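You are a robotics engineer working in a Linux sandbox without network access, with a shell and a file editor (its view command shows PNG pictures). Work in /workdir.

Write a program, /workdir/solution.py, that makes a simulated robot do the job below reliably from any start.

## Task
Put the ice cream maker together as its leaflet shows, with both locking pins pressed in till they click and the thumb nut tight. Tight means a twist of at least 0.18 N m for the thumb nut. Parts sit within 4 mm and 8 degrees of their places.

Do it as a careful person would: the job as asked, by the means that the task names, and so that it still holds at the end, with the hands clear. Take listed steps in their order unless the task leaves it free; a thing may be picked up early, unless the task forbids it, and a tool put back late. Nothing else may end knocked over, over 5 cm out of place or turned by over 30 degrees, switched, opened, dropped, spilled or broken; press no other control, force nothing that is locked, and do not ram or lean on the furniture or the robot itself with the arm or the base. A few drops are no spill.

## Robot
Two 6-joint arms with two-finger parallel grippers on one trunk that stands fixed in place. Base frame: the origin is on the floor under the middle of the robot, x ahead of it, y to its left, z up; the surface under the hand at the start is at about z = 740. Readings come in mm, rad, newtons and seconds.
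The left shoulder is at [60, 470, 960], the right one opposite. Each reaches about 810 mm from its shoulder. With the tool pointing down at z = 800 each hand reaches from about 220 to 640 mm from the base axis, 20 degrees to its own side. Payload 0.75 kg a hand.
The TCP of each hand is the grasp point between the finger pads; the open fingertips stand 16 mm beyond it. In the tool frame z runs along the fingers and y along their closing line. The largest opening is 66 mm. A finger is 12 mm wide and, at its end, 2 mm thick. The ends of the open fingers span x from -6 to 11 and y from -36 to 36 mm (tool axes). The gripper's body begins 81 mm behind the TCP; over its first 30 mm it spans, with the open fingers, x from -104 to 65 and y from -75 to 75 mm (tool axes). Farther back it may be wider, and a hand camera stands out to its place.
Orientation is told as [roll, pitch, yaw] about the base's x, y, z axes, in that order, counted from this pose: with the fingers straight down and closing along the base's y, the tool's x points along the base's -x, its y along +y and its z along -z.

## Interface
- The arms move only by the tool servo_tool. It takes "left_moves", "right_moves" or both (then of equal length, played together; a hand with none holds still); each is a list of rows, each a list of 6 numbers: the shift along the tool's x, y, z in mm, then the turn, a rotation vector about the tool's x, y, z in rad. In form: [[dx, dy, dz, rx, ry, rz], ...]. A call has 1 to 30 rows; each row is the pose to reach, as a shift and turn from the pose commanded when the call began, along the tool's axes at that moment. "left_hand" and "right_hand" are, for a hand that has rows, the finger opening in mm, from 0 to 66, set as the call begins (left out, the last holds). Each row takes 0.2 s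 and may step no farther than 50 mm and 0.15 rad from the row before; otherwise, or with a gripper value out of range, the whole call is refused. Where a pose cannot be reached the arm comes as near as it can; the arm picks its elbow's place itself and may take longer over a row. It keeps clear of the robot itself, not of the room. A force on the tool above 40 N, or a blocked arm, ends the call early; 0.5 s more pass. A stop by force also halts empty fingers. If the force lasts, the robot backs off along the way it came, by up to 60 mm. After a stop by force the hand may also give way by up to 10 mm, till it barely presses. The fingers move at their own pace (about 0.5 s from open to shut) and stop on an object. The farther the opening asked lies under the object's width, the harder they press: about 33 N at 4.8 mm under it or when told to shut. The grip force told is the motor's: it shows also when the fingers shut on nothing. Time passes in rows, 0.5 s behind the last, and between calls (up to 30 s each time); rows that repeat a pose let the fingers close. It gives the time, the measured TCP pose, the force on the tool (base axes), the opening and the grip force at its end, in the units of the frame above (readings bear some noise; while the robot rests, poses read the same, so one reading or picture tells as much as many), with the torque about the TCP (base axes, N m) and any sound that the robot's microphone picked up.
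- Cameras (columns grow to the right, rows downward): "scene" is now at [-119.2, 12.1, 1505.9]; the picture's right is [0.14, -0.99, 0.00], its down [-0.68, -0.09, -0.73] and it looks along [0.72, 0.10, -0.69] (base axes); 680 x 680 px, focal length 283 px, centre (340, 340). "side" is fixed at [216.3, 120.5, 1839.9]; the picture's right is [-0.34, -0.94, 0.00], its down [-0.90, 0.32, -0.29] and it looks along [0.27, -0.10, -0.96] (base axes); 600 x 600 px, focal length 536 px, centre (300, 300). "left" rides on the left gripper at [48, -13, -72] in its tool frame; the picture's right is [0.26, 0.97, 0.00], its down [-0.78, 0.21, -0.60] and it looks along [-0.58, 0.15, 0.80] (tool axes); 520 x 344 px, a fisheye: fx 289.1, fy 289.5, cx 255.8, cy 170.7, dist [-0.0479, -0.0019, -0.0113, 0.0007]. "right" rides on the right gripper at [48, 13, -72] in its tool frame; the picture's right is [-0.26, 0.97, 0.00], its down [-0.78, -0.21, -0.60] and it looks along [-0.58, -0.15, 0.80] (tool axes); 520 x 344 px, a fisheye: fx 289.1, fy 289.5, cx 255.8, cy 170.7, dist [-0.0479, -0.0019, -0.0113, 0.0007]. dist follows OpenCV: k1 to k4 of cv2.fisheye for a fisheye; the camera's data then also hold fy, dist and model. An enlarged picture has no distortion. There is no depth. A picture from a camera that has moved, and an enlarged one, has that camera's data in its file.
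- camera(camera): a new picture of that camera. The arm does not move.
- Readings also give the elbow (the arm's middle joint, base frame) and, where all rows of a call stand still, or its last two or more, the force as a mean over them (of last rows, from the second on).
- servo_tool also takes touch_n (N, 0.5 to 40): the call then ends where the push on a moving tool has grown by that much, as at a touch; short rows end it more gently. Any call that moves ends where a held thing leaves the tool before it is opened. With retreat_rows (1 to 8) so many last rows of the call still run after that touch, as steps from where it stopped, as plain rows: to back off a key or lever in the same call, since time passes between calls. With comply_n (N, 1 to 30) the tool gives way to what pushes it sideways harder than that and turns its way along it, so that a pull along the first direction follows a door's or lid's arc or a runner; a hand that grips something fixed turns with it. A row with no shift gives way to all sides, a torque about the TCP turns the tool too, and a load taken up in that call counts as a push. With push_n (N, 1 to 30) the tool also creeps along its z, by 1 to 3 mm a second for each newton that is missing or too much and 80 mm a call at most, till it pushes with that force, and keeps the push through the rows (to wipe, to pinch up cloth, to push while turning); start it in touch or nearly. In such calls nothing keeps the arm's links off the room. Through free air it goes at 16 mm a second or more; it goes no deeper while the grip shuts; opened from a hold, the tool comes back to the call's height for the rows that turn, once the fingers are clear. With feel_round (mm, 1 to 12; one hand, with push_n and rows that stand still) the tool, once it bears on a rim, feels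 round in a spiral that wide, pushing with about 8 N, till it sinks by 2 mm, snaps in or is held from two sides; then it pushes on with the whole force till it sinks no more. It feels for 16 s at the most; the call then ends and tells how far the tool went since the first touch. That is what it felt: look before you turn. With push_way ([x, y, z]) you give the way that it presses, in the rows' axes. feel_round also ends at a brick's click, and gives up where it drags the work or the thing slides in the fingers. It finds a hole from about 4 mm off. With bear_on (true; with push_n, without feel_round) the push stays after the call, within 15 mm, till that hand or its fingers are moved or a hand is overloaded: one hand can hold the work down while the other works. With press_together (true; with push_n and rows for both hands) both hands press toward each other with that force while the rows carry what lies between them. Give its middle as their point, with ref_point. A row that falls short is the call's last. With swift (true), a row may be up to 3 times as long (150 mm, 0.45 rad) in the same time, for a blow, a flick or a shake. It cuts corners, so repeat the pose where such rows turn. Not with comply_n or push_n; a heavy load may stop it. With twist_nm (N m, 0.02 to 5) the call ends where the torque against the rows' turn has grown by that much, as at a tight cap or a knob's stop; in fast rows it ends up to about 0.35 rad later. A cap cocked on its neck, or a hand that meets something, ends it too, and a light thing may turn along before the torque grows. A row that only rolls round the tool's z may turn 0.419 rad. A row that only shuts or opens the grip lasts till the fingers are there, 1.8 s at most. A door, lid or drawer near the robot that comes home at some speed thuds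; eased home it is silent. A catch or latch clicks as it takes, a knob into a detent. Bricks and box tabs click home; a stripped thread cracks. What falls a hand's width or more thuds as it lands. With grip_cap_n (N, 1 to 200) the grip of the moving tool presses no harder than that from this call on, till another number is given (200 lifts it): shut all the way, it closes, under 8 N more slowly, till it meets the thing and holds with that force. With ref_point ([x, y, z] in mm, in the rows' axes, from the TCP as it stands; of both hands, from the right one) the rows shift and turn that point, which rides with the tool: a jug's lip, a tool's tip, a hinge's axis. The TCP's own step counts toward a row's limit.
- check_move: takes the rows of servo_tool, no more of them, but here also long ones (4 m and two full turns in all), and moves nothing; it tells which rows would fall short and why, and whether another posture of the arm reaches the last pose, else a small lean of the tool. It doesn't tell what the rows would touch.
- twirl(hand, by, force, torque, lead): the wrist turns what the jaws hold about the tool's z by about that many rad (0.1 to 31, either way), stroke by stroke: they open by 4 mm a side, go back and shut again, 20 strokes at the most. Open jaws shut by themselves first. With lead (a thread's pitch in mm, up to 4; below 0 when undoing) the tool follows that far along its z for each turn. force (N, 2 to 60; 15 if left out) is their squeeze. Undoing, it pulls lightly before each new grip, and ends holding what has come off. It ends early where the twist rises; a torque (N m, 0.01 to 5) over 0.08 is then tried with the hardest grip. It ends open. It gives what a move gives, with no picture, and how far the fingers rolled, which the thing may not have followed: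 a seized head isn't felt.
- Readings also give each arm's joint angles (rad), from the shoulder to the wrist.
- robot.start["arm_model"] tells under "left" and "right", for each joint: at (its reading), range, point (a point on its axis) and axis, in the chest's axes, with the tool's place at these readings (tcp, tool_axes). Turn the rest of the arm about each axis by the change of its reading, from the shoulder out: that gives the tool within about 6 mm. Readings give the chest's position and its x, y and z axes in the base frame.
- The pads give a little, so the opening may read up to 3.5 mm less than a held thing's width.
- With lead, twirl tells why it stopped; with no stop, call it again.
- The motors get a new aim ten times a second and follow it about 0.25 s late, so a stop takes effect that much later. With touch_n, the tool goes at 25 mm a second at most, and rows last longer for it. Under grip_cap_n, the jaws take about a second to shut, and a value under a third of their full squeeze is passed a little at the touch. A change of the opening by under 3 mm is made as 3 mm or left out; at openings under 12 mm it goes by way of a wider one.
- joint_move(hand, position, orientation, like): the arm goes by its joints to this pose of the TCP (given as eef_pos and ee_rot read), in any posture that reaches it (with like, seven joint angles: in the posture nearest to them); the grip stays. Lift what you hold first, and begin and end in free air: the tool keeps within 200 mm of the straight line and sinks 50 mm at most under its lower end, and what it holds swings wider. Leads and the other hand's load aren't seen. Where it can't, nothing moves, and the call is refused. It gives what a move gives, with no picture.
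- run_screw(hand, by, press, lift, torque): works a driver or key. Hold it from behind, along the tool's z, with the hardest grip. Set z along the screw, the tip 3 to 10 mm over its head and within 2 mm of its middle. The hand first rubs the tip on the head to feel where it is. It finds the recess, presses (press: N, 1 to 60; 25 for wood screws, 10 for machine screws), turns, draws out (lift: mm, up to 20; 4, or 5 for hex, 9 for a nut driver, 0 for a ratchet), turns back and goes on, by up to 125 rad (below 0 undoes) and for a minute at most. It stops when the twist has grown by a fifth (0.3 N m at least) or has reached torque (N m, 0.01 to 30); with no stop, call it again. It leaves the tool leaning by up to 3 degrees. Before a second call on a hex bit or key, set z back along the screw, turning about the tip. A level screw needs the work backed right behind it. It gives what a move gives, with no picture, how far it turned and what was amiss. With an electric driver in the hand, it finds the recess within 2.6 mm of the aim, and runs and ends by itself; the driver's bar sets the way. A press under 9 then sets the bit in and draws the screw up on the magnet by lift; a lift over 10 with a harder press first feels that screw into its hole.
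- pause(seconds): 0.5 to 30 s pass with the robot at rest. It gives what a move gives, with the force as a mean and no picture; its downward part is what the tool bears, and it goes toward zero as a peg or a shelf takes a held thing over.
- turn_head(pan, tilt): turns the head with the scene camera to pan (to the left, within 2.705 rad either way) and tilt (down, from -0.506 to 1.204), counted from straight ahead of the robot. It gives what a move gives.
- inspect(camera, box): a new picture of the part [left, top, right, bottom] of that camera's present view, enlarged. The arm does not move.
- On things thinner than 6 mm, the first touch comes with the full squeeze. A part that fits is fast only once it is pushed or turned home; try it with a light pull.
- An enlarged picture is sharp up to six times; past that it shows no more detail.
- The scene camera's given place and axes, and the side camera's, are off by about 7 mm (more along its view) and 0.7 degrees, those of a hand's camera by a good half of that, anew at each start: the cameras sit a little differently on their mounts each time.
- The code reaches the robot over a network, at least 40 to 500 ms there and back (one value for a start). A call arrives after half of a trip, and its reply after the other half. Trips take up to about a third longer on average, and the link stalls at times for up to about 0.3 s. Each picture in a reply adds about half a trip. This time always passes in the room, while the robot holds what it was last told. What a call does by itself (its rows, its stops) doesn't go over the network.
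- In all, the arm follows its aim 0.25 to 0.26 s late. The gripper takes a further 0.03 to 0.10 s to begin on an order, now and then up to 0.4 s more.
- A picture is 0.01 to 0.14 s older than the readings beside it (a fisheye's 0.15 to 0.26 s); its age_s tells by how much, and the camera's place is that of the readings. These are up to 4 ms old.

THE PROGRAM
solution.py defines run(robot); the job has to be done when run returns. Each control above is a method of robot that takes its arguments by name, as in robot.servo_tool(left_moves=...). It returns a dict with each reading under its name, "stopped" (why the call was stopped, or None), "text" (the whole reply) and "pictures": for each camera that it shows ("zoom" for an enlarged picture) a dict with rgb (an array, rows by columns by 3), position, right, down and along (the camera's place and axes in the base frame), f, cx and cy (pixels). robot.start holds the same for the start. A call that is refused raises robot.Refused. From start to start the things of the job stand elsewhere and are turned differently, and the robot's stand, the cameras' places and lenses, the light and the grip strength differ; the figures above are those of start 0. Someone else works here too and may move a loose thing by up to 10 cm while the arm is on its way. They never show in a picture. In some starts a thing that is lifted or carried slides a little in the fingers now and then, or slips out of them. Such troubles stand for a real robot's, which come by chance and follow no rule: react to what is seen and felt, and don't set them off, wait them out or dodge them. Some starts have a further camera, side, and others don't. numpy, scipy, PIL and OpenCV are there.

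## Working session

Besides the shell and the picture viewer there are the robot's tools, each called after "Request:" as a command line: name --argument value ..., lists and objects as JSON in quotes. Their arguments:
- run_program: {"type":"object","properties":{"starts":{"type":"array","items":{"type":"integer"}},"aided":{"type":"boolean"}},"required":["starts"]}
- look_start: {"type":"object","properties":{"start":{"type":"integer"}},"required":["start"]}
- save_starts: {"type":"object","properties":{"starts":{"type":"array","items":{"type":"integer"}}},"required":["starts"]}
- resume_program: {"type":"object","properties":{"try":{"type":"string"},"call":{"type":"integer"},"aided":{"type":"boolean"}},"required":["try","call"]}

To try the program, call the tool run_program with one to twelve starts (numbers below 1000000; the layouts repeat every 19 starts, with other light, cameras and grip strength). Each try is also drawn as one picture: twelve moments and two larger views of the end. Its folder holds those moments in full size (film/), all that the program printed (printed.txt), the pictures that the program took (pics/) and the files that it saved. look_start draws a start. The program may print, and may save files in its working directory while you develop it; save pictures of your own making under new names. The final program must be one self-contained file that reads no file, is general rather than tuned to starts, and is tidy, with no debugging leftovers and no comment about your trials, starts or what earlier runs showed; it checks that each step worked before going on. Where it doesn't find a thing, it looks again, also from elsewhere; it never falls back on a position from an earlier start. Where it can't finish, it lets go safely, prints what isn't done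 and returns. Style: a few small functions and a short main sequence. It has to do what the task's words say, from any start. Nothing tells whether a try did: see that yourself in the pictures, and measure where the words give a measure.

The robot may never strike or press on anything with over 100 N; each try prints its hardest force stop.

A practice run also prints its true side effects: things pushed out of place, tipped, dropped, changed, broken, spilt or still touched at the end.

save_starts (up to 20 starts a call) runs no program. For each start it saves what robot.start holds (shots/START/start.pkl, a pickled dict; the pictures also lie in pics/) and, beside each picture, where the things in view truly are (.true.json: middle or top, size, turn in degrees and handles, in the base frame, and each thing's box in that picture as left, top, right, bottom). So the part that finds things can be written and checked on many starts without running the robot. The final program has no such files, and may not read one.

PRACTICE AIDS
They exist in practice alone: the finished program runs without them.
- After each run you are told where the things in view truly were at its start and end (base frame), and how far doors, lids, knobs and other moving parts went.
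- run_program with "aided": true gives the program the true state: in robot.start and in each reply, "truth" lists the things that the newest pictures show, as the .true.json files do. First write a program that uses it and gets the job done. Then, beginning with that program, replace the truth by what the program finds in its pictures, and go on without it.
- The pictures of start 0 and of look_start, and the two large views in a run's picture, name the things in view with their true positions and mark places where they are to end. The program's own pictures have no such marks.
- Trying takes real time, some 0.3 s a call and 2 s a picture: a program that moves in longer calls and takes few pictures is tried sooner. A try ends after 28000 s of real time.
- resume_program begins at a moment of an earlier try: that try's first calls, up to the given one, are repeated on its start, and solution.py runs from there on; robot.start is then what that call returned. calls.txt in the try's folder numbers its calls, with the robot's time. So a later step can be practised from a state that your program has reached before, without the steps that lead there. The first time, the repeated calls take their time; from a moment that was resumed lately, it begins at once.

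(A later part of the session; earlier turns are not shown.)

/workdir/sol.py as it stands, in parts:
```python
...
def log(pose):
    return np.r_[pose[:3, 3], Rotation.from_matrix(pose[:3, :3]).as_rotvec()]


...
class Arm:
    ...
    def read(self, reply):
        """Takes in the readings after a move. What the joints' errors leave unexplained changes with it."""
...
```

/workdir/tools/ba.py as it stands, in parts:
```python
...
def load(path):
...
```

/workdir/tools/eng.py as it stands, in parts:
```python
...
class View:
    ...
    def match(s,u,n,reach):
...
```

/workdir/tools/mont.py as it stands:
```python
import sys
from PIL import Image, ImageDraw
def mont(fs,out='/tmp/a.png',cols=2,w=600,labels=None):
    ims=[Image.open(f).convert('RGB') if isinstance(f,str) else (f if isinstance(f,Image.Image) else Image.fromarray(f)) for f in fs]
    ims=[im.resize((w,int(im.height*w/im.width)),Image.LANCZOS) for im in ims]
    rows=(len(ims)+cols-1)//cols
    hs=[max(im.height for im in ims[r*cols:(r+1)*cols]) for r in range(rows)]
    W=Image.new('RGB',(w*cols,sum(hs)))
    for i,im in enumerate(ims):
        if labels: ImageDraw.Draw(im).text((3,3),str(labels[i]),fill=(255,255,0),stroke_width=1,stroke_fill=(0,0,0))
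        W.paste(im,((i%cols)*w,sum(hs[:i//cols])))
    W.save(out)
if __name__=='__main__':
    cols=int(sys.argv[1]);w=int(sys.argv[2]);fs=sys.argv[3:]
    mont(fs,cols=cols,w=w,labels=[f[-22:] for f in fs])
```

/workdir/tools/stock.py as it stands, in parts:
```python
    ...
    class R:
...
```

```bash
cd /workdir && awk -F'[][ ]' '$2>=577 && $2<=590' runs/031_start134/log.txt | grep "  move" | cut -c1-230; python3 - <<'E'
import pickle,numpy as np
st,rec=pickle.load(open('runs/031_start134/rec.pkl','rb'))
for i in range(576,588):
    k,kw,r=rec[i]
    print(i+1,k,len(kw.get('left_moves',[])),r.get('left_eef_pos'),r.get('left_ft_force'),r.get('left_joint angles'),r.get('left_elbow'),(r.get('stopped') or '')[:30])
print([(t['name'],t['centre'],t['size'],t['yaw']) for t in st['truth'] if 'tray' in t['name'] or 'shirt' in t['name'] or 'leaf' in t['name'] or 'pin' in t['name']])
E
cd runs/031_start134; python3 ../../tools/mont.py 3 520 v149.jpg v153.jpg v154.jpg v156.jpg v163.jpg v168.jpg
```

```text
[577 1278 2894]   move left 3 [412.  18. 953.] err [ 0.2 -0.2 -4.9] w 0.00
[579 1289 2909]   move left 30 [545. 407. 801.] err [-0.9  1.8 -0.1] w 30.00
[581 1293 2914]   move left 1 [548. 408. 804.] err [1.  0.1 3.6] w 40.00
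[583 1297 2919]   move left 1 [572. 442. 852.] err [0.6 0.3 1.2] w 50.00
[585 1300 2922]   move left 1 [584. 452. 914.] err [ 3.4  0.1 14.5] w 60.00
[586 1303 2925]   move left 5 [578. 478. 965.] err [ 2.7 -0.9 21.5] w 60.00
[587 1310 2932]   move left 25 [ 298.  560. 1088.] err [-2.6 -0.3  7.4] w 60.00
577 servo_tool 8 [409.2, 8.6, 951.3] [5.7, -7.7, 1.2] [0.953, 0.634, 0.0, 1.016, -0.093, 1.22, 0.103] [191.0, 286.0, 1167.1] 
578 servo_tool 30 [544.5, 384.3, 793.8] [-19.0, -1.7, 4.5] [-0.058, 1.096, 0.0, 0.866, 0.613, 1.74, 1.642] [354.1, 487.0, 1044.0] 
579 servo_tool 5 [543.9, 399.5, 788.6] [-13.9, -0.7, 1.6] [-0.096, 1.119, 0.0, 0.86, 0.637, 1.758, 1.705] [354.2, 499.0, 1038.2] 
580 inspect 0 None None None None 
581 servo_tool 4 [546.5, 399.8, 792.0] [-20.7, -1.9, 2.8] [-0.096, 1.117, 0.0, 0.845, 0.637, 1.763, 1.705] [354.0, 497.9, 1037.9] 
582 servo_tool 9 [572.7, 432.2, 839.3] [-15.7, -2.5, 0.4] [-0.147, 1.194, 0.0, 0.517, 0.656, 1.965, 1.813] [358.0, 514.0, 1015.1] stopped in row 9 (left hand): 
583 servo_tool 4 [573.3, 432.5, 840.5] [-8.6, -1.4, -3.3] [-0.147, 1.192, 0.0, 0.515, 0.654, 1.965, 1.817] [357.1, 514.0, 1016.1] 
584 servo_tool 9 [584.3, 440.9, 888.3] [12.0, 2.5, 1.0] [-0.161, 1.162, 0.0, 0.391, 0.677, 2.028, 1.866] [355.1, 518.1, 1024.0] stopped in row 4 (left hand): 
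585 servo_tool 4 [587.7, 441.0, 902.8] [-16.3, -2.3, -1.1] [-0.159, 1.147, 0.0, 0.367, 0.681, 2.033, 1.874] [353.9, 516.9, 1029.2] 
586 servo_tool 9 [583.0, 466.7, 954.0] [-6.3, -1.2, 1.6] [-0.206, 1.11, 0.0, 0.255, 0.712, 2.131, 1.906] [348.9, 530.9, 1040.0] 
587 servo_tool 29 [302.9, 565.2, 1087.7] [-0.3, 1.2, -4.9] [-0.342, -0.356, 0.0, 1.843, -0.042, 1.604, -0.375] [14.1, 454.1, 1262.1] 
588 joint_move 0 [300.5, 560.2, 1081.3] [1.5, 0.8, 4.4] [-0.356, -0.342, 0.0, 1.85, -0.003, 1.623, -0.363] [18.1, 454.9, 1262.9] 
[('locking pin', [534.0, 375.0, 756.0], [21.0, 21.0, 42.0], 47.0), ('locking pin', [620.0, 392.0, 748.0], [21.0, 21.0, 42.0], 49.0), ('ice pack tray', [420.0, 305.0, 755.0], [260.0, 260.0, 31.0], -90.0), ('cream can tray', [420.0, -245.0, 753.0], [260.0, 260.0, 26.0], -94.0)]
```

View /tmp/a.png

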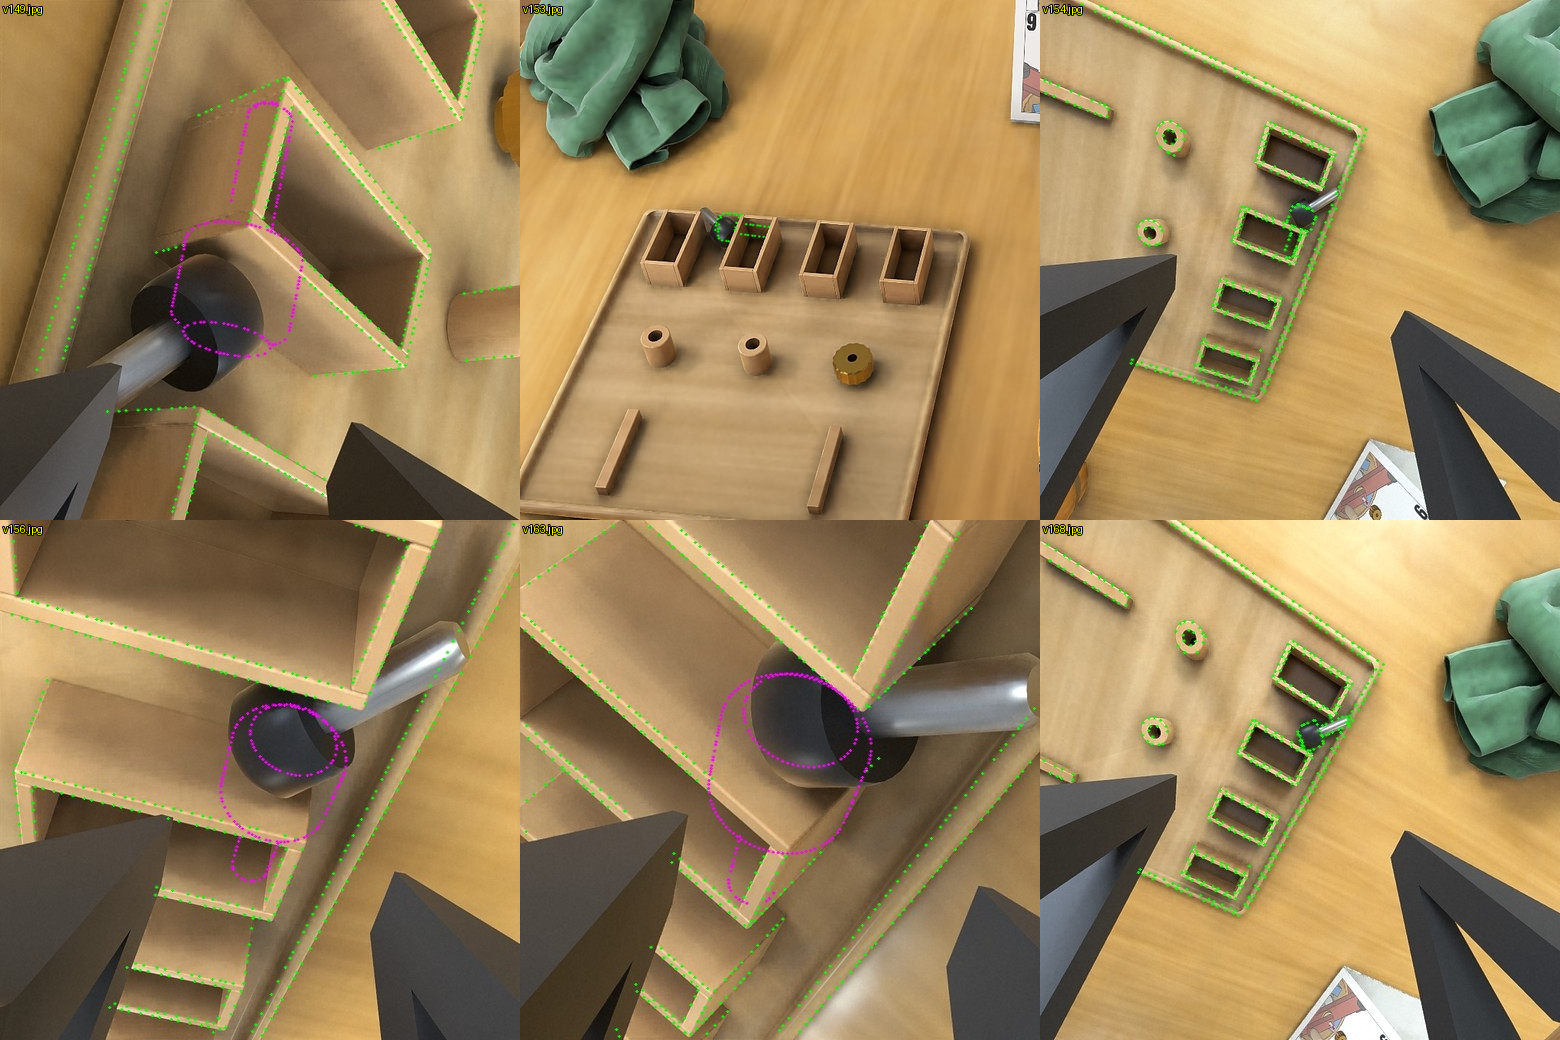

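```bash
cd /workdir && python3 - <<'E'
import pickle,glob,re,numpy as np
for d in sorted(glob.glob('runs/031*')):
    st,rec=pickle.load(open(d+'/rec.pkl','rb'))
    print(d[-3:])
    for l in open(d+'/log.txt'):
        m=re.match(r'\[(\d+) .*detect (locking pin|thumb nut) (\d) (\S+) \[(.*)\] tilt (\d+)',l)
        if m:
            n=int(m[1]);p=np.array(m[5].split(),float)
            T=[t for i in range(max(0,n-12),n) for t in rec[i][2].get('truth',[]) if t['name']==m[2]]
            if T:
                t=min(T,key=lambda t:np.linalg.norm(p-t['centre']))
                print('  ',n,m[2][:4],m[3],m[4],p,m[6],'|',(p-t['centre']),t['tilt'])
        elif 'Trouble' in l and 'where' in l: print('  ',l.strip())
E
```

```text
133
   17 thum 5 3.44 [452. 281. 752.] 9 | [ 1. -5. -2.] 0
   17 lock 5 2.57 [497. 447. 756.] 85 | [ 3. -4.  0.] 90
   17 lock 5 2.28 [468. 376. 761.] 76 | [ 2. -5.  4.] 90
   332 thum 5 3.47 [451. 285. 754.] 3 | [ 3. -1.  0.] 0
   332 lock 5 2.51 [497. 451. 755.] 84 | [ 5.  0. -1.] 90
   332 lock 5 2.87 [472. 371. 757.] 81 | [ 4. -2.  0.] 90
   507 thum 5 3.70 [455. 283. 754.] 10 | [ 3. -2.  0.] 0
   507 lock 5 2.84 [498. 449. 757.] 85 | [ 3. -1.  1.] 90
   507 lock 5 2.83 [387. 341. 757.] 91 | [4. 0. 1.] 90
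   675 thum 5 3.69 [457. 283. 754.] 5 | [ 4. -2.  0.] 0
   675 lock 5 2.66 [500. 448. 757.] 84 | [ 4. -2.  1.] 90
   675 lock 5 2.70 [390. 338. 757.] 90 | [3. 0. 0.] 90
   837 thum 5 3.48 [460. 281. 754.] 17 | [ 4. -4.  0.] 0
   837 lock 5 2.77 [504. 449. 755.] 81 | [ 4.  0. -1.] 90
   837 lock 5 3.56 [392. 334. 754.] 75 | [ 3. -1. -1.] 76
   [1039 2272 5032] Trouble: the thumb nut is not where it was
   1052 thum 3 2.09 [461. 284. 753.] 7 | [ 4. -1. -1.] 0
134
   17 thum 5 2.96 [411. 235. 755.] 4 | [-4.  0.  1.] 0
   17 lock 5 3.27 [616. 393. 748.] 73 | [-4.  1.  0.] 77
   17 lock 5 1.74 [532. 376. 751.] 89 | [-2.  1. -5.] 90
   328 thum 5 2.81 [414. 238. 754.] 1 | [-1.  3.  0.] 0
   328 lock 5 3.37 [616. 399. 751.] 77 | [-4.  7.  2.] 76
   328 lock 5 1.86 [522. 350. 766.] 92 | [-10. -20.  10.] 90
   486 thum 5 2.99 [414. 238. 755.] 5 | [-2.  4.  1.] 0
   486 lock 5 2.91 [345. 296. 757.] 93 | [-2.  2.  1.] 90
   486 lock 5 1.44 [522. 349. 765.] 91 | [-12. -21.   9.] 90
   [580 1289 2911] Trouble: the locking pin is not where it was
   597 lock 3 0.96 [523. 349. 765.] 94 | [-11. -21.   9.] 90
   [600 1349 2994] Trouble: the locking pin is not where it was
   613 lock 3 0.73 [523. 349. 765.] 91 | [-11. -21.   9.] 90
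   [615 1396 3060] Trouble: the locking pin is not where it was
   628 lock 3 1.32 [530. 374. 761.] 81 | [-4.  4.  5.] 90
   [739 1687 3616] Trouble: the thumb nut is not where it was
   752 thum 3 1.97 [360. 307. 754.] 5 | [-2.  4.  0.] 0
136
   17 thum 5 3.23 [438. 255. 754.] 14 | [ 0. -7.  0.] 0
   17 lock 5 2.51 [611. 360. 752.] 101 | [ 2. -7. -1.] 100
   17 lock 5 2.13 [476. 316. 759.] 75 | [ 1. -6.  2.] 90
   [34 115 299] Trouble: the tub is not where it was
   333 thum 5 3.69 [437. 253. 754.] 6 | [-1. -9.  0.] 0
   333 lock 5 2.49 [611. 356. 756.] 105 | [  2. -11.   3.] 100
   333 lock 5 2.76 [484. 307. 758.] 92 | [ 0. -9.  1.] 90
137
   17 thum 5 2.25 [544. 218. 751.] 39 | [-9.  7.  0.] 40
   17 lock 5 2.24 [491. 338. 758.] 96 | [-12.   5.   2.] 90
   17 lock 5 2.54 [549. 331. 767.] 11 | [-10.   6.   0.] 14
   320 thum 5 2.64 [545. 218. 751.] 39 | [-8.  7.  0.] 40
   320 lock 5 2.66 [493. 337. 758.] 90 | [-10.   6.   1.] 90
   320 lock 5 2.69 [547. 332. 761.] 70 | [-7.  7.  6.] 76
   [401 821 1535] Trouble: the locking pin is not where it was
   414 lock 3 2.10 [471. 326. 754.] 73 | [-9.  6. -1.] 76
   529 thum 3 1.52 [548. 221. 751.] 41 | [-8.  7.  0.] 40
141
   17 thum 5 2.78 [501. 348. 750.] 26 | [-2.  2. -1.] 27
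   17 lock 5 3.30 [413. 317. 757.] 87 | [-2.  2.  1.] 90
   17 lock 5 2.34 [604. 204. 747.] 74 | [ 0.  2. -1.] 77
   336 thum 5 2.45 [498. 344. 753.] 26 | [-5. -2.  2.] 27
   336 lock 5 3.01 [601. 200. 747.] 72 | [-3. -2. -1.] 77
   336 lock 5 3.26 [405. 315. 757.] 90 | [-3. -1.  0.] 90
   [338 683 1342] Trouble: the locking pin is not where it was
   357 thum 5 2.53 [500. 344. 750.] 29 | [-3. -2. -1.] 27
   357 lock 5 2.96 [601. 199. 748.] 68 | [-3. -3.  0.] 77
   357 lock 5 3.16 [380. 296. 756.] 74 | [-3. -2.  1.] 76
144
   17 thum 5 3.00 [476. 282. 755.] 5 | [-1.  1.  1.] 0
   17 lock 5 1.70 [608. 372. 754.] 122 | [ 1. -1.  0.] 101
   17 lock 5 1.22 [605. 415. 754.] 109 | [-1.  3.  0.] 104
   314 thum 5 2.99 [475. 276. 754.] 20 | [-2. -5.  0.] 0
   314 lock 5 2.89 [605. 409. 754.] 106 | [-1. -3.  0.] 104
   314 lock 5 2.57 [605. 369. 755.] 106 | [-2. -4.  1.] 101
   [387 795 1523] Trouble: the locking pin is not where it was
   400 lock 3 1.96 [623. 473. 748.] 79 | [-1. -4. -1.] 76
   [603 1133 2510] Trouble: the thumb nut is not where it was
   616 thum 3 1.98 [481. 280. 754.] 2 | [-2. -2.  0.] 0
   [696 1280 2897] Trouble: the thumb nut is not where it should be
146
   17 thum 5 2.95 [396. 277. 754.] 2 | [2. 0. 0.] 0
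   17 lock 5 2.24 [457. 390. 755.] 99 | [ 3.  1. -1.] 90
   17 lock 5 1.77 [600. 318. 745.] 82 | [ 5.  0. -4.] 76
   353 thum 5 2.98 [396. 276. 754.] 7 | [ 2. -1.  0.] 0
   353 lock 5 2.67 [460. 413. 757.] 77 | [4. 0. 1.] 90
   353 lock 5 2.45 [590. 310. 749.] 70 | [ 3. -1.  0.] 76
   515 thum 5 3.28 [398. 276. 755.] 5 | [ 3. -1.  1.] 0
   515 lock 5 2.87 [463. 418. 755.] 88 | [ 4.  1. -2.] 90
   515 lock 5 2.87 [350. 314. 755.] 75 | [3. 0. 0.] 76
147
   17 thum 5 1.87 [287. 115. 751.] 27 | [ 6. -4.  0.] 25
   17 lock 5 3.03 [409. 336. 759.] 86 | [10. -6.  3.] 90
   17 lock 5 2.89 [595. 329. 747.] 75 | [ 11. -10.  -1.] 77
   331 thum 5 1.85 [292. 116. 750.] 27 | [11. -3. -1.] 26
   331 lock 5 3.98 [596. 335. 749.] 73 | [12. -4.  1.] 77
   331 lock 5 2.48 [421. 343. 757.] 73 | [12. -2.  0.] 90
   [500 1125 2239] Trouble: the tub is not where it was
148
   17 thum 5 1.59 [339. 165. 750.] 24 | [-2.  1. -1.] 25
   17 lock 5 3.02 [430. 304. 757.] 86 | [-1.  1.  1.] 90
   17 lock 5 1.69 [556. 396. 769.] 114 | [ 0.  3. 13.] 90
   327 thum 5 1.62 [344. 166. 749.] 25 | [ 3.  2. -2.] 25
   327 lock 5 2.90 [435. 310. 754.] 89 | [ 3.  2. -3.] 90
   327 lock 5 1.61 [555. 400. 767.] 104 | [ 1.  7. 11.] 90
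   371 thum 5 2.00 [343. 166. 750.] 22 | [ 2.  2. -1.] 25
   371 lock 5 2.97 [446. 319. 757.] 91 | [2. 1. 0.] 90
   371 lock 5 0.94 [555. 413. 768.] 107 | [-11.  19.  13.] 82
   [470 1035 1983] Trouble: the locking pin is not where it was
   483 lock 3 1.33 [566. 397. 759.] 77 | [0. 3. 4.] 82
149
   17 thum 5 3.59 [425. 263. 754.] 2 | [-5. -2.  0.] 0
   17 lock 5 1.89 [249. 342. 749.] 69 | [-6. -2.  0.] 76
   17 lock 5 1.87 [284. 365. 756.] 107 | [-4. -2.  0.] 110
   320 thum 5 3.45 [428. 266. 755.] 5 | [-2.  1.  1.] 0
   320 lock 5 1.73 [286. 368. 757.] 104 | [-2.  1.  1.] 110
   320 lock 5 1.89 [252. 345. 749.] 75 | [-3.  1.  0.] 76
   495 thum 5 3.45 [431. 265. 754.] 5 | [-1.  1.  0.] 0
   495 lock 5 2.56 [345. 290. 756.] 89 | [-2.  1. -1.] 90
   495 lock 5 1.98 [287. 367. 756.] 103 | [-2.  0.  1.] 108
150
   17 thum 5 2.73 [424. 235. 755.] 5 | [9. 0. 1.] 0
   17 lock 5 3.10 [446. 296. 756.] 89 | [8. 0. 0.] 90
   17 lock 5 1.06 [227. 374. 752.] 93 | [9. 2. 1.] 90
   [56 161 408] Trouble: the tub is not where it was
   369 thum 5 3.03 [422. 231. 754.] 4 | [ 7. -4.  0.] 0
   369 lock 5 2.89 [443. 290. 757.] 93 | [ 7. -3.  0.] 90
   369 lock 5 1.17 [226. 372. 751.] 91 | [ 8. -1.  0.] 90
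151
   17 thum 5 3.13 [435. 246. 754.] 4 | [-7.  2.  0.] 0
   17 lock 5 3.13 [393. 396. 756.] 82 | [-8.  3.  0.] 90
   17 lock 5 2.28 [408. 308. 768.] 4 | [-7.  3.  1.] 0
   329 thum 5 3.15 [436. 247. 753.] 7 | [-5.  3. -1.] 0
   329 lock 5 2.93 [395. 407. 757.] 89 | [-8.  4.  0.] 90
   329 lock 5 2.04 [406. 309. 768.] 8 | [-8.  4.  1.] 0
```

```bash
cd /workdir && for s in runs/031*; do echo $s; awk '/SEATED thumb/{t=1} t&&/  roll/{printf "%s:%s ",$5,$6} t&&/grip left 0/{printf "\n  G%s ",$7} t&&/Trouble|LOOK/{printf "\n  %s\n",$0}' $s/log.txt | cut -c1-260 | tail -7; done
```

```text
runs/031_start133
  G25.70 2.60:0.04 -2.60:-0.02 
  G26.10 -1.72:0.03 -1.32:0.06 -0.92:0.03 -0.52:0.02 -0.12:0.04 0.28:0.02 0.68:0.03 1.08:0.06 1.48:0.06 1.88:0.04 2.28:0.08 2.68:0.04 -2.60:0.00 
  G26.10 -2.20:0.06 -1.80:0.04 -1.40:0.04 -1.00:0.06 -0.60:0.05 -0.20:0.03 0.20:0.07 0.60:0.08 1.00:0.07 1.40:0.05 1.80:0.05 2.20:0.06 2.60:0.07 -2.60:-0.02 
  G25.40 -2.20:0.05 -1.80:0.07 -1.40:0.05 -1.00:0.07 -0.60:0.01 -0.20:0.04 0.20:0.10 0.60:0.07 1.00:0.05 1.40:0.05 1.80:0.07 2.20:0.02 2.60:0.04 -2.60:-0.04 
  G25.40 -2.20:0.03 -1.80:0.03 -1.40:0.02 -1.00:0.20 -0.93:0.23 -0.86:0.24 -0.79:0.39 -2.60:-0.02 
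  G25.70 -2.20:0.12 -1.80:0.19 -1.73:0.17 -1.66:0.24 -1.59:0.24 -1.52:0.22 -1.45:0.26 -1.38:0.25 -1.31:0.25 
  [1210 2645 5767] LOOK thumb nut [-0.6 -1.2 -0.7 -0.6 -0.4  0. ] base [  0.2  -0.6  18.5  -0.4   0.5 179.3] hand  TRUE ([312.0, 19.0, 926.0], 61.0, 0) est-true [ 1.7 -1.4  1. ]
runs/031_start134
  G26.40 2.02:0.04 2.42:0.07 -2.60:-0.05 
  G26.40 -2.20:0.07 -1.80:0.06 -1.40:0.03 -1.00:0.10 -0.60:0.04 -0.20:0.05 0.20:0.09 0.60:0.04 1.00:0.06 1.40:0.07 1.80:0.06 2.20:0.06 2.60:0.04 -2.60:-0.04 
  G26.40 -2.20:0.07 -1.80:0.08 -1.40:0.03 -1.00:0.04 -0.60:0.05 -0.20:0.02 0.20:0.04 0.60:0.03 1.00:0.06 1.40:0.04 1.80:0.06 2.20:0.04 2.60:0.03 -2.60:-0.01 
  G26.00 -2.20:0.05 -1.80:0.04 -1.40:0.07 -1.00:0.06 -0.60:0.22 -0.53:0.23 -0.46:0.30 -2.60:-0.02 
  G25.20 -2.20:0.15 -2.13:0.12 -2.06:0.13 -1.99:0.16 -1.92:0.21 -1.85:0.17 -1.78:0.14 -1.71:0.17 -2.60:0.00 
  G26.40 -2.20:0.22 -2.13:0.19 -2.06:0.20 -1.99:0.21 -1.92:0.26 -1.85:0.26 -1.78:0.22 -1.71:0.27 
  [956 2126 4892] LOOK thumb nut [ 1.   0.8 -0.4  1.5  0.3 -0. ] base [-1.  -2.4 17.4 -0.9  0.1 -4.9] hand  TRUE ([310.0, -4.0, 926.0], -68.0, 1) est-true [1.2 1.5 0.1]
runs/031_start136
  G26.00 -2.20:0.05 -1.80:0.06 -1.40:0.05 -1.00:0.07 -0.60:0.10 -0.20:0.07 0.20:0.06 0.60:0.07 1.00:0.08 1.40:0.05 1.80:0.04 2.20:0.08 2.60:0.05 -2.60:-0.02 
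  G25.10 -2.20:0.06 -1.80:0.05 -1.40:0.07 -1.00:0.05 -0.60:0.04 -0.20:0.07 0.20:0.07 0.60:0.06 1.00:0.04 1.40:0.04 1.80:0.05 2.20:0.01 2.60:0.03 -2.60:-0.05 
  G25.60 -2.20:0.03 -1.80:0.05 -1.40:0.06 -1.00:0.06 -0.60:0.04 -0.20:0.05 0.20:0.04 0.60:0.06 1.00:0.06 1.40:0.08 1.80:0.07 2.20:0.06 2.60:0.07 -2.60:-0.01 
  G26.20 -2.20:0.06 -1.80:0.08 -1.40:0.01 -1.00:0.07 -0.60:0.05 -0.20:0.04 0.20:0.04 0.60:0.05 1.00:0.05 1.40:0.02 1.80:0.06 2.20:0.10 2.60:0.06 -2.60:-0.01 
  G26.20 -2.20:0.05 -1.80:0.07 -1.40:0.04 -1.00:0.06 -0.60:0.15 -0.53:0.11 -0.13:0.19 -0.06:0.14 0.34:0.28 0.41:0.20 0.48:0.23 0.55:0.30 0.62:0.26 0.69:0.32 -2.60:-0.04 
  G26.10 -2.20:0.31 -2.13:0.30 -2.06:0.30 -1.99:0.32 -1.92:0.26 -1.85:0.22 -1.78:0.18 -1.71:0.07 -1.31:0.43 
  [762 1409 3264] LOOK thumb nut [ 0.2  0.7 -0.4 -0.1 -0.8 -0. ] base [-0.8 -0.1 17.6  0.3  0.7  0.2] hand  TRUE ([318.0, 15.0, 926.0], -122.0, 0) est-true [-6.7 -5.3  0.6]
runs/031_start137
  G26.30 -2.20:0.05 -1.80:0.01 -1.40:0.08 -1.00:0.01 -0.60:0.05 -0.20:0.05 0.20:0.04 0.60:0.01 1.00:0.08 1.40:0.05 1.80:0.04 2.20:0.09 2.60:0.01 -2.60:-0.01 
  G26.00 -2.20:0.05 -1.80:0.08 -1.40:0.05 -1.00:0.04 -0.60:0.07 -0.20:0.08 0.20:0.03 0.60:0.05 1.00:0.05 1.40:0.08 1.80:0.06 2.20:0.03 2.60:0.08 -2.60:0.02 
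  G25.20 -2.20:0.03 -1.80:0.06 -1.40:0.06 -1.00:0.05 -0.60:0.05 -0.20:0.06 0.20:0.05 0.60:0.02 1.00:0.07 1.40:0.06 1.80:0.06 2.20:0.09 2.60:0.06 -2.60:0.01 
  G25.50 -2.20:0.07 -1.80:0.05 -1.40:0.06 -1.00:0.10 -0.60:0.14 -0.53:0.15 -0.46:0.20 -0.39:0.14 -0.32:0.14 -0.25:0.21 -0.18:0.20 -0.11:0.19 -2.60:-0.04 
  G25.20 -2.20:0.22 -2.13:0.23 -2.06:0.27 -1.99:0.27 -1.92:0.27 -1.85:0.30 -1.78:0.30 -1.71:0.29 -2.60:-0.04 
  G25.90 -2.20:0.29 -2.13:0.33 
  [710 1379 2904] LOOK thumb nut [ 0.7  0.7 -0.8  0.7 -0.2 -0. ] base [-0.8 -0.7 18.5 -0.1  0.6  1. ] hand  TRUE ([319.0, 9.0, 926.0], -154.0, 0) est-true [-6.8  3.9  1.5]
runs/031_start141
  G25.90 -2.20:0.09 -1.80:0.06 -1.40:0.06 -1.00:0.07 -0.60:0.06 -0.20:0.03 0.20:0.04 0.60:0.07 1.00:0.05 1.40:0.07 1.80:0.05 2.20:0.05 2.60:0.05 -2.60:-0.02 
  G25.90 -2.20:0.05 -1.80:-0.00 -1.40:0.03 -1.00:0.07 -0.60:0.07 -0.20:0.07 0.20:0.05 0.60:0.03 1.00:0.07 1.40:0.05 1.80:0.06 2.20:0.05 2.60:0.09 -2.60:-0.02 
  G26.10 -2.20:0.08 -1.80:0.05 -1.40:0.06 -1.00:0.05 -0.60:0.10 -0.20:0.04 0.20:0.08 0.60:0.04 1.00:0.07 1.40:0.09 1.80:0.08 2.20:0.06 2.60:0.08 -2.60:-0.02 
  G26.10 -2.20:0.05 -1.80:0.06 -1.40:0.06 -1.00:0.05 -0.60:0.04 -0.20:0.04 0.20:0.24 0.27:0.33 -2.60:-0.03 
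  G25.90 -2.20:0.13 -1.80:0.15 -1.73:0.18 -1.66:0.16 -1.59:0.19 -1.52:0.18 -1.45:0.14 -1.38:0.20 -1.31:0.20 -2.60:-0.01 
  G25.60 -2.20:0.25 -2.13:0.26 -2.06:0.28 -1.99:0.28 -1.92:0.29 -1.85:0.28 -1.78:0.32 
  [1566 2677 7045] LOOK thumb nut [-0.7  1.4  1.1 -2.5 -0.7 -0.3] base [ 0.6  5.  18.9  1.8 -0.   1.7] hand  TRUE ([318.0, -10.0, 926.0], 122.0, 0) est-true [-6.2 -1.   3.7]
runs/031_start144
  G26.20 -1.54:0.07 -1.14:0.07 -0.74:0.05 -0.34:0.08 0.06:0.06 0.46:0.06 0.86:0.06 1.26:0.07 1.66:0.07 2.06:0.07 2.46:0.02 -2.60:-0.03 
  G25.90 -2.20:0.02 -1.80:0.04 -1.40:0.07 -1.00:0.04 -0.60:0.09 -0.20:0.06 0.20:0.10 0.60:0.05 1.00:0.04 1.40:0.05 1.80:0.04 2.20:0.02 2.60:0.04 -2.60:-0.03 
  G26.40 -2.20:0.09 -1.80:0.10 -1.40:0.06 -1.00:0.07 -0.60:0.05 -0.20:0.08 0.20:0.05 0.60:0.04 1.00:0.04 1.40:0.03 1.80:0.06 2.20:0.06 2.60:0.04 -2.60:-0.06 
  G25.90 -2.20:0.07 -1.80:0.01 -1.40:0.04 -1.00:0.04 -0.60:0.30 -0.53:0.36 -2.60:-0.02 
  G25.40 -2.20:0.13 -2.13:0.16 -2.06:0.16 -1.99:0.19 -1.92:0.19 -1.85:0.16 -1.78:0.22 -1.71:0.19 -2.60:-0.04 
  G25.70 -2.20:0.26 -2.13:0.23 -2.06:0.23 -1.99:0.28 -1.92:0.25 -1.85:0.28 -1.78:0.27 -1.71:0.25 
  [975 1734 4115] LOOK thumb nut [ 0.2 -0.5 -0.5 -0.2 -1.   0. ] base [  -0.3    0.6   17.6    0.2    0.6 -178.4] hand  TRUE ([338.0, 14.0, 926.0], 118.0, 0) est-true [-5.1 -0.7  0.6]
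runs/031_start146
  G25.30 -2.20:0.05 -1.80:0.06 -1.40:0.06 -1.00:0.02 -0.60:0.06 -0.20:0.01 0.20:0.07 0.60:0.03 1.00:0.04 1.40:0.00 1.80:0.04 2.20:0.07 2.60:0.03 -2.60:-0.01 
  G25.70 -2.20:0.06 -1.80:0.05 -1.40:0.06 -1.00:0.03 -0.60:0.07 -0.20:0.05 0.20:0.04 0.60:0.08 1.00:0.03 1.40:0.07 1.80:0.07 2.20:0.07 2.60:0.01 -2.60:-0.02 
  G26.20 -2.20:0.03 -1.80:0.05 -1.40:0.05 -1.00:0.06 -0.60:0.03 -0.20:0.04 0.20:0.04 0.60:0.08 1.00:0.02 1.40:0.05 1.80:0.04 2.20:0.06 2.60:0.07 -2.60:-0.02 
  G26.20 -2.20:0.07 -1.80:0.02 -1.40:0.03 -1.00:0.05 -0.60:0.05 -0.20:0.18 -0.13:0.17 -0.06:0.19 0.01:0.16 0.08:0.19 0.15:0.20 0.22:0.21 0.29:0.18 -2.60:0.00 
  G25.30 -2.20:0.27 -2.13:0.31 -2.06:0.23 -1.99:0.33 -2.60:-0.02 
  G25.70 -2.20:0.38 
  [923 1977 4491] LOOK thumb nut [-0.1 -0.5 -0.3 -0.5  0.1 -0. ] base [  -1.9   -0.1   17.5   -1.5   -0.2 -179.2] hand  TRUE ([311.0, 10.0, 926.0], -141.0, 0) est-true [ 1.8 -0.9  0.7]
runs/031_start147
  [687 1542 2988] LOOK thumb nut [  1.2  -0.3   3.6   0.5  -0.9 -74.6] base [  2.7  -2.1  18.9  -0.7   0.7 177.7] hand  TRUE ([368.0, -43.0, 932.0], -108.0, 0) est-true [ 9.7 -2.9  0.5]
-2.20:-0.01 -1.80:0.01 -1.40:0.00 -1.00:0.01 -2.60:-0.05 -2.60:0.02 
  [702 1572 3032] Trouble: the left hand does not get to its place

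  [727 1631 3114] LOOK thumb nut [  1.1  -0.4   3.5   0.5  -0.7 -74.5] base [  2.7  -2.1  18.9  -0.7   0.7 176.7] hand  TRUE ([368.0, -43.0, 932.0], -110.0, 0) est-true [ 9.6 -2.7  0.4]
-2.20:0.07 -1.80:0.01 -1.40:0.07 -1.00:-0.01 -2.60:0.01 -2.60:0.00 
  [738 1654 3154] Trouble: the left arm stopped: stopped in row 4 (left hand): the arm was blocked (hand on something outside); the commanded pose is now the measured one
runs/031_start148
  G25.30 -2.20:0.09 -1.80:0.07 -1.40:0.07 -1.00:0.05 -0.60:0.08 -0.20:0.06 0.20:0.05 0.60:0.03 1.00:0.06 1.40:0.09 1.80:0.03 2.20:0.03 2.60:0.06 -2.60:-0.01 
  G25.30 -2.20:0.05 -1.80:0.05 -1.40:0.05 -1.00:0.04 -0.60:0.08 -0.20:0.04 0.20:0.06 0.60:0.06 1.00:0.07 1.40:0.03 1.80:0.07 2.20:0.05 2.60:0.07 -2.60:0.00 
  G26.00 -2.20:0.02 -1.80:0.10 -1.40:0.03 -1.00:0.07 -0.60:0.07 -0.20:0.04 0.20:0.07 0.60:0.07 1.00:0.02 1.40:0.04 1.80:0.05 2.20:0.02 2.60:0.05 -2.60:-0.01 
  G26.30 -2.20:-0.00 -1.80:0.09 -1.40:0.09 -1.00:0.10 -0.60:0.08 -0.20:0.06 0.20:0.06 0.60:0.07 1.00:0.04 1.40:0.06 1.80:0.06 2.20:0.09 2.60:0.05 -2.60:-0.06 
  G25.80 -2.20:0.09 -1.80:0.05 -1.40:0.07 -1.00:0.27 -0.93:0.29 -0.86:0.30 -0.79:0.40 -2.60:-0.02 
  G26.30 -2.20:0.13 -1.80:0.19 -1.73:0.17 -1.66:0.22 -1.59:0.22 -1.52:0.19 -1.45:0.20 -1.38:0.23 -1.31:0.27 
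  [946 1892 4191] LOOK thumb nut [-0.2 -0.3 -0.2 -0.5 -0.2  0. ] base [   1.3    0.8   18.4    0.4    0.1 -178.3] hand  TRUE ([325.0, 7.0, 926.0], -71.0, 0) est-true [1.8 1.9 1.5]
runs/031_start149
  G26.30 -2.20:0.07 -1.80:0.04 -1.40:0.09 -1.00:0.08 -0.60:0.09 -0.20:0.04 0.20:0.07 0.60:0.04 1.00:0.05 1.40:0.04 1.80:0.05 2.20:0.00 2.60:0.02 -2.60:-0.05 
  G25.60 -2.20:0.04 -1.80:0.03 -1.40:0.04 -1.00:0.07 -0.60:0.05 -0.20:0.07 0.20:0.04 0.60:0.07 1.00:0.07 1.40:0.05 1.80:0.04 2.20:0.03 2.60:0.04 -2.60:-0.04 
  G25.60 -2.20:0.06 -1.80:0.07 -1.40:0.07 -1.00:0.02 -0.60:0.02 -0.20:0.05 0.20:0.06 0.60:0.07 1.00:0.07 1.40:0.04 1.80:0.08 2.20:0.05 2.60:0.03 -2.60:-0.01 
  G25.90 -2.20:0.10 -1.80:0.03 -1.40:0.08 -1.00:0.05 -0.60:0.21 -0.53:0.31 -0.46:0.33 -2.60:-0.03 
  G25.90 -2.20:0.14 -2.13:0.12 -1.73:0.14 -1.66:0.16 -1.59:0.19 -1.52:0.19 -1.45:0.22 -1.38:0.23 -1.31:0.25 -2.60:-0.03 
  G25.20 -2.20:0.28 -2.13:0.30 -2.06:0.27 -1.99:0.32 
  [912 1669 4271] LOOK thumb nut [-0.  -0.8 -0.8 -1.  -0.   0. ] base [   2.    -1.2   18.1    0.1   -0.7 -179.3] hand  TRUE ([314.0, 10.0, 926.0], -159.0, 0) est-true [-0.6  0.9  0.6]
runs/031_start150
  G26.20 -2.20:0.06 -1.80:0.08 -1.40:0.04 -1.00:0.06 -0.60:0.08 -0.20:0.05 0.20:0.06 0.60:0.04 1.00:0.03 1.40:0.03 1.80:0.04 2.20:0.07 2.60:0.07 -2.60:-0.01 
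  G26.20 -2.20:0.04 -1.80:0.09 -1.40:0.04 -1.00:0.06 -0.60:0.08 -0.20:0.05 0.20:0.05 0.60:0.05 1.00:0.10 1.40:0.06 1.80:0.05 2.20:0.08 2.60:0.07 -2.60:0.01 
  G25.40 -2.20:0.06 -1.80:0.08 -1.40:0.08 -1.00:0.03 -0.60:0.04 -0.20:0.05 0.20:0.10 0.60:0.08 1.00:0.07 1.40:0.07 1.80:0.06 2.20:0.09 2.60:0.03 -2.60:-0.06 
  G25.40 -2.20:0.08 -1.80:0.08 -1.40:0.03 -1.00:0.04 -0.60:0.07 -0.20:0.06 0.20:0.03 0.60:0.04 1.00:0.09 1.40:0.04 1.80:0.05 2.20:0.03 2.60:0.11 -2.60:-0.05 
  G26.20 -2.20:0.06 -1.80:0.07 -1.40:0.10 -1.00:0.09 -0.60:0.10 -0.20:0.15 -0.13:0.14 0.27:0.21 0.34:0.18 0.41:0.23 0.48:0.24 0.55:0.24 0.62:0.22 0.69:0.27 -2.60:-0.03 
  G25.10 -2.20:0.29 -2.13:0.28 -2.06:0.27 -1.99:0.33 
  [728 1367 3209] LOOK thumb nut [-0.2 -0.6 -0.4 -0.6  0.2 -0. ] base [ 0.8  1.3 18.2  0.2 -0.7 -0.4] hand  TRUE ([306.0, -7.0, 926.0], -86.0, 0) est-true [ 3.  -2.4  1.4]
runs/031_start151
  G26.00 -2.20:0.05 -1.80:0.05 -1.40:0.05 -1.00:0.05 -0.60:0.05 -0.20:0.08 0.20:0.05 0.60:0.05 1.00:0.09 1.40:0.03 1.80:0.05 2.20:0.03 2.60:0.05 -2.60:0.01 
  G25.30 -2.20:0.06 -1.80:0.01 -1.40:0.05 -1.00:0.07 -0.60:0.02 -0.20:0.04 0.20:0.00 0.60:0.08 1.00:0.07 1.40:0.09 1.80:0.02 2.20:0.03 2.60:0.05 -2.60:-0.05 
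  G25.50 -2.20:0.04 -1.80:0.09 -1.40:0.09 -1.00:0.12 -0.60:0.03 -0.20:0.05 0.20:0.06 0.60:0.04 1.00:0.02 1.40:0.07 1.80:0.04 2.20:0.06 2.60:0.07 -2.60:-0.01 
  G26.20 -2.20:0.03 -1.80:0.07 -1.40:0.07 -1.00:0.12 -0.60:0.36 -2.60:-0.03 
  G25.30 -2.20:0.13 -2.13:0.14 -2.06:0.17 -1.99:0.16 -1.92:0.18 -1.85:0.19 -1.78:0.21 -1.71:0.20 -2.60:-0.02 
  G26.20 -2.20:0.17 -2.13:0.18 -2.06:0.25 -1.99:0.30 -1.92:0.28 -1.85:0.27 -1.78:0.28 -1.71:0.28 
  [656 1318 2898] LOOK thumb nut [ 0.3  0.4 -1.3 -0.2  0.2  0. ] base [   1.3   -2.1   17.9    0.7   -1.1 -178.9] hand  TRUE ([310.0, 6.0, 926.0], 111.0, 1) est-true [0.  3.5 0.1]
```

```bash
cd /workdir && grep -ho "heard: [^']*" runs/031*/log.txt | sort | uniq -c; python3 - <<'E'
import pickle,glob,re,numpy as np
for d in sorted(glob.glob('runs/031*')):
    st,rec=pickle.load(open(d+'/rec.pkl','rb'))
    L=open(d+'/log.txt').read().split('\n')
    n=[int(l[1:].split()[0]) for l in L if 'SEATED crank' in l][-1]
    out=[]
    for i in range(n-1,len(rec)):
        if rec[i][0]!='inspect': continue
        T={t['name']:t for t in rec[i][2].get('truth',[])}
        if 'hand crank' in T and 'dasher' in T:
            v=(round((T['hand crank']['yaw']-T['dasher']['yaw']+45)%90-45),T['hand crank']['tilt'],round((T['hand crank']['yaw']-T['ice cream tub']['yaw']+90)%180-90))
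            if not out or out[-1][1]!=v: out.append((i,v))
    print(d[-3:],out)
    T=[r[2]['truth'] for r in rec if r[0]=='inspect'][-1]
    tub=[t for t in T if t['name']=='ice cream tub'][0];a=np.radians(tub['yaw']);R=np.array([[np.cos(a),np.sin(a)],[-np.sin(a),np.cos(a)]])
    s=''
    for t in T:
        if 'tray' in t['name'] or t is tub or t['centre'][2]<790 or 'leaf' in t['name']: continue
        p=R@(np.array(t['centre'][:2])-tub['centre'][:2])
        if t['name']=='ice pack': s+=' pack r%.0f a%.0f z%d y%.0f t%d|'%(np.hypot(*p),np.degrees(np.arctan2(p[1],p[0]))%90,t['centre'][2],(t['yaw']-tub['yaw'])%90,t['tilt'])
        else: s+=' %s %.0f,%.0f z%d t%d|'%(t['name'].split()[-1],*p,t['centre'][2],t['tilt'])
    print('   ',s)
E
```

```text
     24 heard: snap
133 [(1032, (0, 7, 0)), (1080, (0, 7, -1)), (1208, (8, 0, -3))]
     pack r57 a44 z816 y45 t0| pack r56 a44 z816 y45 t0| pack r56 a46 z816 y45 t0| pack r55 a44 z816 y45 t0| can 0,0 z811 t0| dasher -1,-1 z843 t0| lid 0,-1 z873 t0| bar 0,-1 z896 t0| crank -29,0 z935 t0| pin 99,0 z894 t0| pin -100,1 z894 t0| nut 0,-1 z926 t0|
134 [(734, (0, 7, -1)), (775, (0, 11, -3)), (785, (0, 7, -4)), (797, (0, 8, -5)), (805, (1, 8, -5)), (819, (0, 7, -6)), (954, (8, 1, -9))]
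     pack r56 a44 z816 y45 t0| pack r57 a46 z816 y45 t0| pack r57 a46 z816 y44 t0| pack r55 a45 z816 y45 t0| can -0,-1 z811 t0| dasher -0,-1 z844 t1| lid -1,0 z873 t0| bar 0,1 z896 t0| crank 29,-5 z935 t1| pin 99,-0 z894 t0| pin -100,1 z894 t0| nut 0,0 z926 t1|
136 [(583, (0, 7, 2)), (612, (0, 7, 0)), (760, (9, 0, -4))]
     pack r55 a44 z816 y45 t0| pack r56 a46 z816 y45 t0| pack r57 a46 z816 y45 t0| pack r56 a44 z816 y45 t0| can -1,1 z811 t0| dasher -1,1 z843 t0| lid -1,0 z873 t0| bar -1,0 z896 t0| crank -30,3 z935 t0| pin 99,-0 z894 t0| pin -100,1 z894 t0| nut -1,0 z926 t0|
137 [(501, (-1, 7, -1)), (555, (0, 7, 0)), (708, (9, 0, -1))]
     pack r57 a45 z816 y45 t0| pack r56 a46 z816 y45 t0| pack r55 a46 z816 y45 t0| pack r57 a47 z816 y46 t0| can -0,-1 z811 t0| dasher 1,-1 z844 t0| lid 1,-0 z873 t0| bar 1,1 z896 t0| crank 30,-1 z935 t0| pin -100,-1 z894 t0| pin 100,0 z895 t1| nut 1,-0 z926 t0|
141 [(1346, (0, 7, -1)), (1375, (0, 7, -2)), (1388, (0, 7, -1)), (1564, (8, 0, -3))]
     pack r58 a43 z816 y45 t0| pack r57 a46 z816 y45 t0| pack r57 a44 z816 y45 t0| pack r55 a46 z816 y45 t0| can 0,0 z811 t0| dasher -0,1 z843 t0| lid -1,1 z873 t0| bar -1,1 z896 t0| crank 29,-1 z935 t0| pin 100,0 z894 t0| pin -100,1 z894 t0| nut -0,1 z926 t0|
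144 [(598, (0, 7, 2)), (667, (0, 7, -1)), (694, (0, 5, -1)), (695, (1, 8, 0)), (730, (1, 7, 0)), (736, (0, 7, -1)), (746, (1, 7, 0)), (753, (0, 7, 0)), (838, (0, 7, -2)), (973, (9, 0, -4))]
     pack r56 a44 z816 y46 t0| pack r55 a44 z816 y45 t0| pack r57 a46 z816 y45 t0| pack r57 a48 z816 y45 t0| can 0,1 z811 t0| dasher 1,1 z843 t0| lid 0,1 z873 t0| bar 0,1 z896 t0| crank 29,-2 z935 t0| pin -100,-1 z894 t0| pin 100,1 z895 t0| nut 1,1 z926 t0|
146 [(706, (0, 7, 0)), (756, (0, 11, 1)), (766, (0, 7, 1)), (778, (0, 7, 0)), (921, (8, 0, -2))]
     pack r57 a44 z816 y45 t0| pack r56 a46 z816 y45 t0| pack r58 a47 z816 y45 t0| pack r56 a47 z816 y45 t0| can 1,1 z811 t0| dasher 1,0 z843 t0| lid 1,1 z873 t0| bar 2,1 z896 t0| crank 30,-1 z935 t0| pin -100,-1 z894 t0| pin 101,0 z894 t0| nut 1,0 z926 t0|
147 [(482, (0, 7, -1)), (550, (0, 7, -2)), (565, (0, 7, -1)), (712, (0, 7, -2))]
     pack r56 a44 z816 y45 t0| pack r56 a44 z816 y45 t0| pack r55 a45 z816 y45 t0| pack r55 a45 z816 y45 t0| can 0,0 z811 t0| dasher -1,0 z843 t0| lid 0,0 z873 t0| bar -2,1 z896 t0| crank 30,-1 z932 t7| pin 99,-1 z894 t1| pin -101,0 z895 t1| nut -1,0 z932 t0|
148 [(765, (-1, 8, -1)), (793, (0, 7, -1)), (944, (8, 0, -4))]
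     pack r57 a44 z816 y45 t0| pack r55 a43 z816 y45 t0| pack r57 a46 z816 y45 t0| pack r55 a46 z816 y45 t0| can -1,1 z811 t0| dasher 0,0 z843 t0| lid 0,1 z873 t0| bar 0,1 z896 t0| crank 28,-1 z935 t0| pin 100,-1 z894 t0| pin -99,0 z895 t0| nut 0,0 z926 t0|
149 [(739, (0, 7, -1)), (765, (1, 7, -1)), (910, (8, 0, -3))]
     pack r55 a43 z816 y44 t0| pack r58 a46 z816 y45 t0| pack r55 a46 z816 y45 t0| pack r58 a44 z816 y45 t0| can 1,0 z811 t0| dasher 2,1 z843 t0| lid 2,1 z873 t0| bar 2,2 z896 t0| crank 31,-1 z935 t0| pin -99,1 z894 t1| pin 100,-0 z895 t1| nut 2,1 z926 t0|
150 [(537, (1, 8, 0)), (568, (0, 7, -3)), (726, (9, 0, -4))]
     pack r56 a46 z816 y45 t0| pack r56 a43 z816 y45 t0| pack r55 a47 z816 y45 t0| pack r57 a44 z816 y45 t0| can -1,0 z811 t0| dasher -2,1 z844 t0| lid -1,0 z873 t0| bar -1,-1 z896 t0| crank -30,2 z935 t0| pin -101,0 z894 t1| pin 99,0 z894 t1| nut -2,0 z926 t0|
151 [(465, (0, 7, 1)), (512, (0, 7, 0)), (654, (9, 1, -1))]
     pack r55 a43 z816 y45 t0| pack r56 a44 z816 y45 t0| pack r55 a47 z816 y45 t0| pack r57 a45 z816 y45 t0| can 1,-1 z811 t0| dasher 0,0 z844 t1| lid 0,-1 z873 t0| bar -1,-1 z896 t0| crank -29,-1 z935 t1| pin 100,-0 z894 t0| pin -99,0 z894 t0| nut 0,-1 z926 t1|
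```

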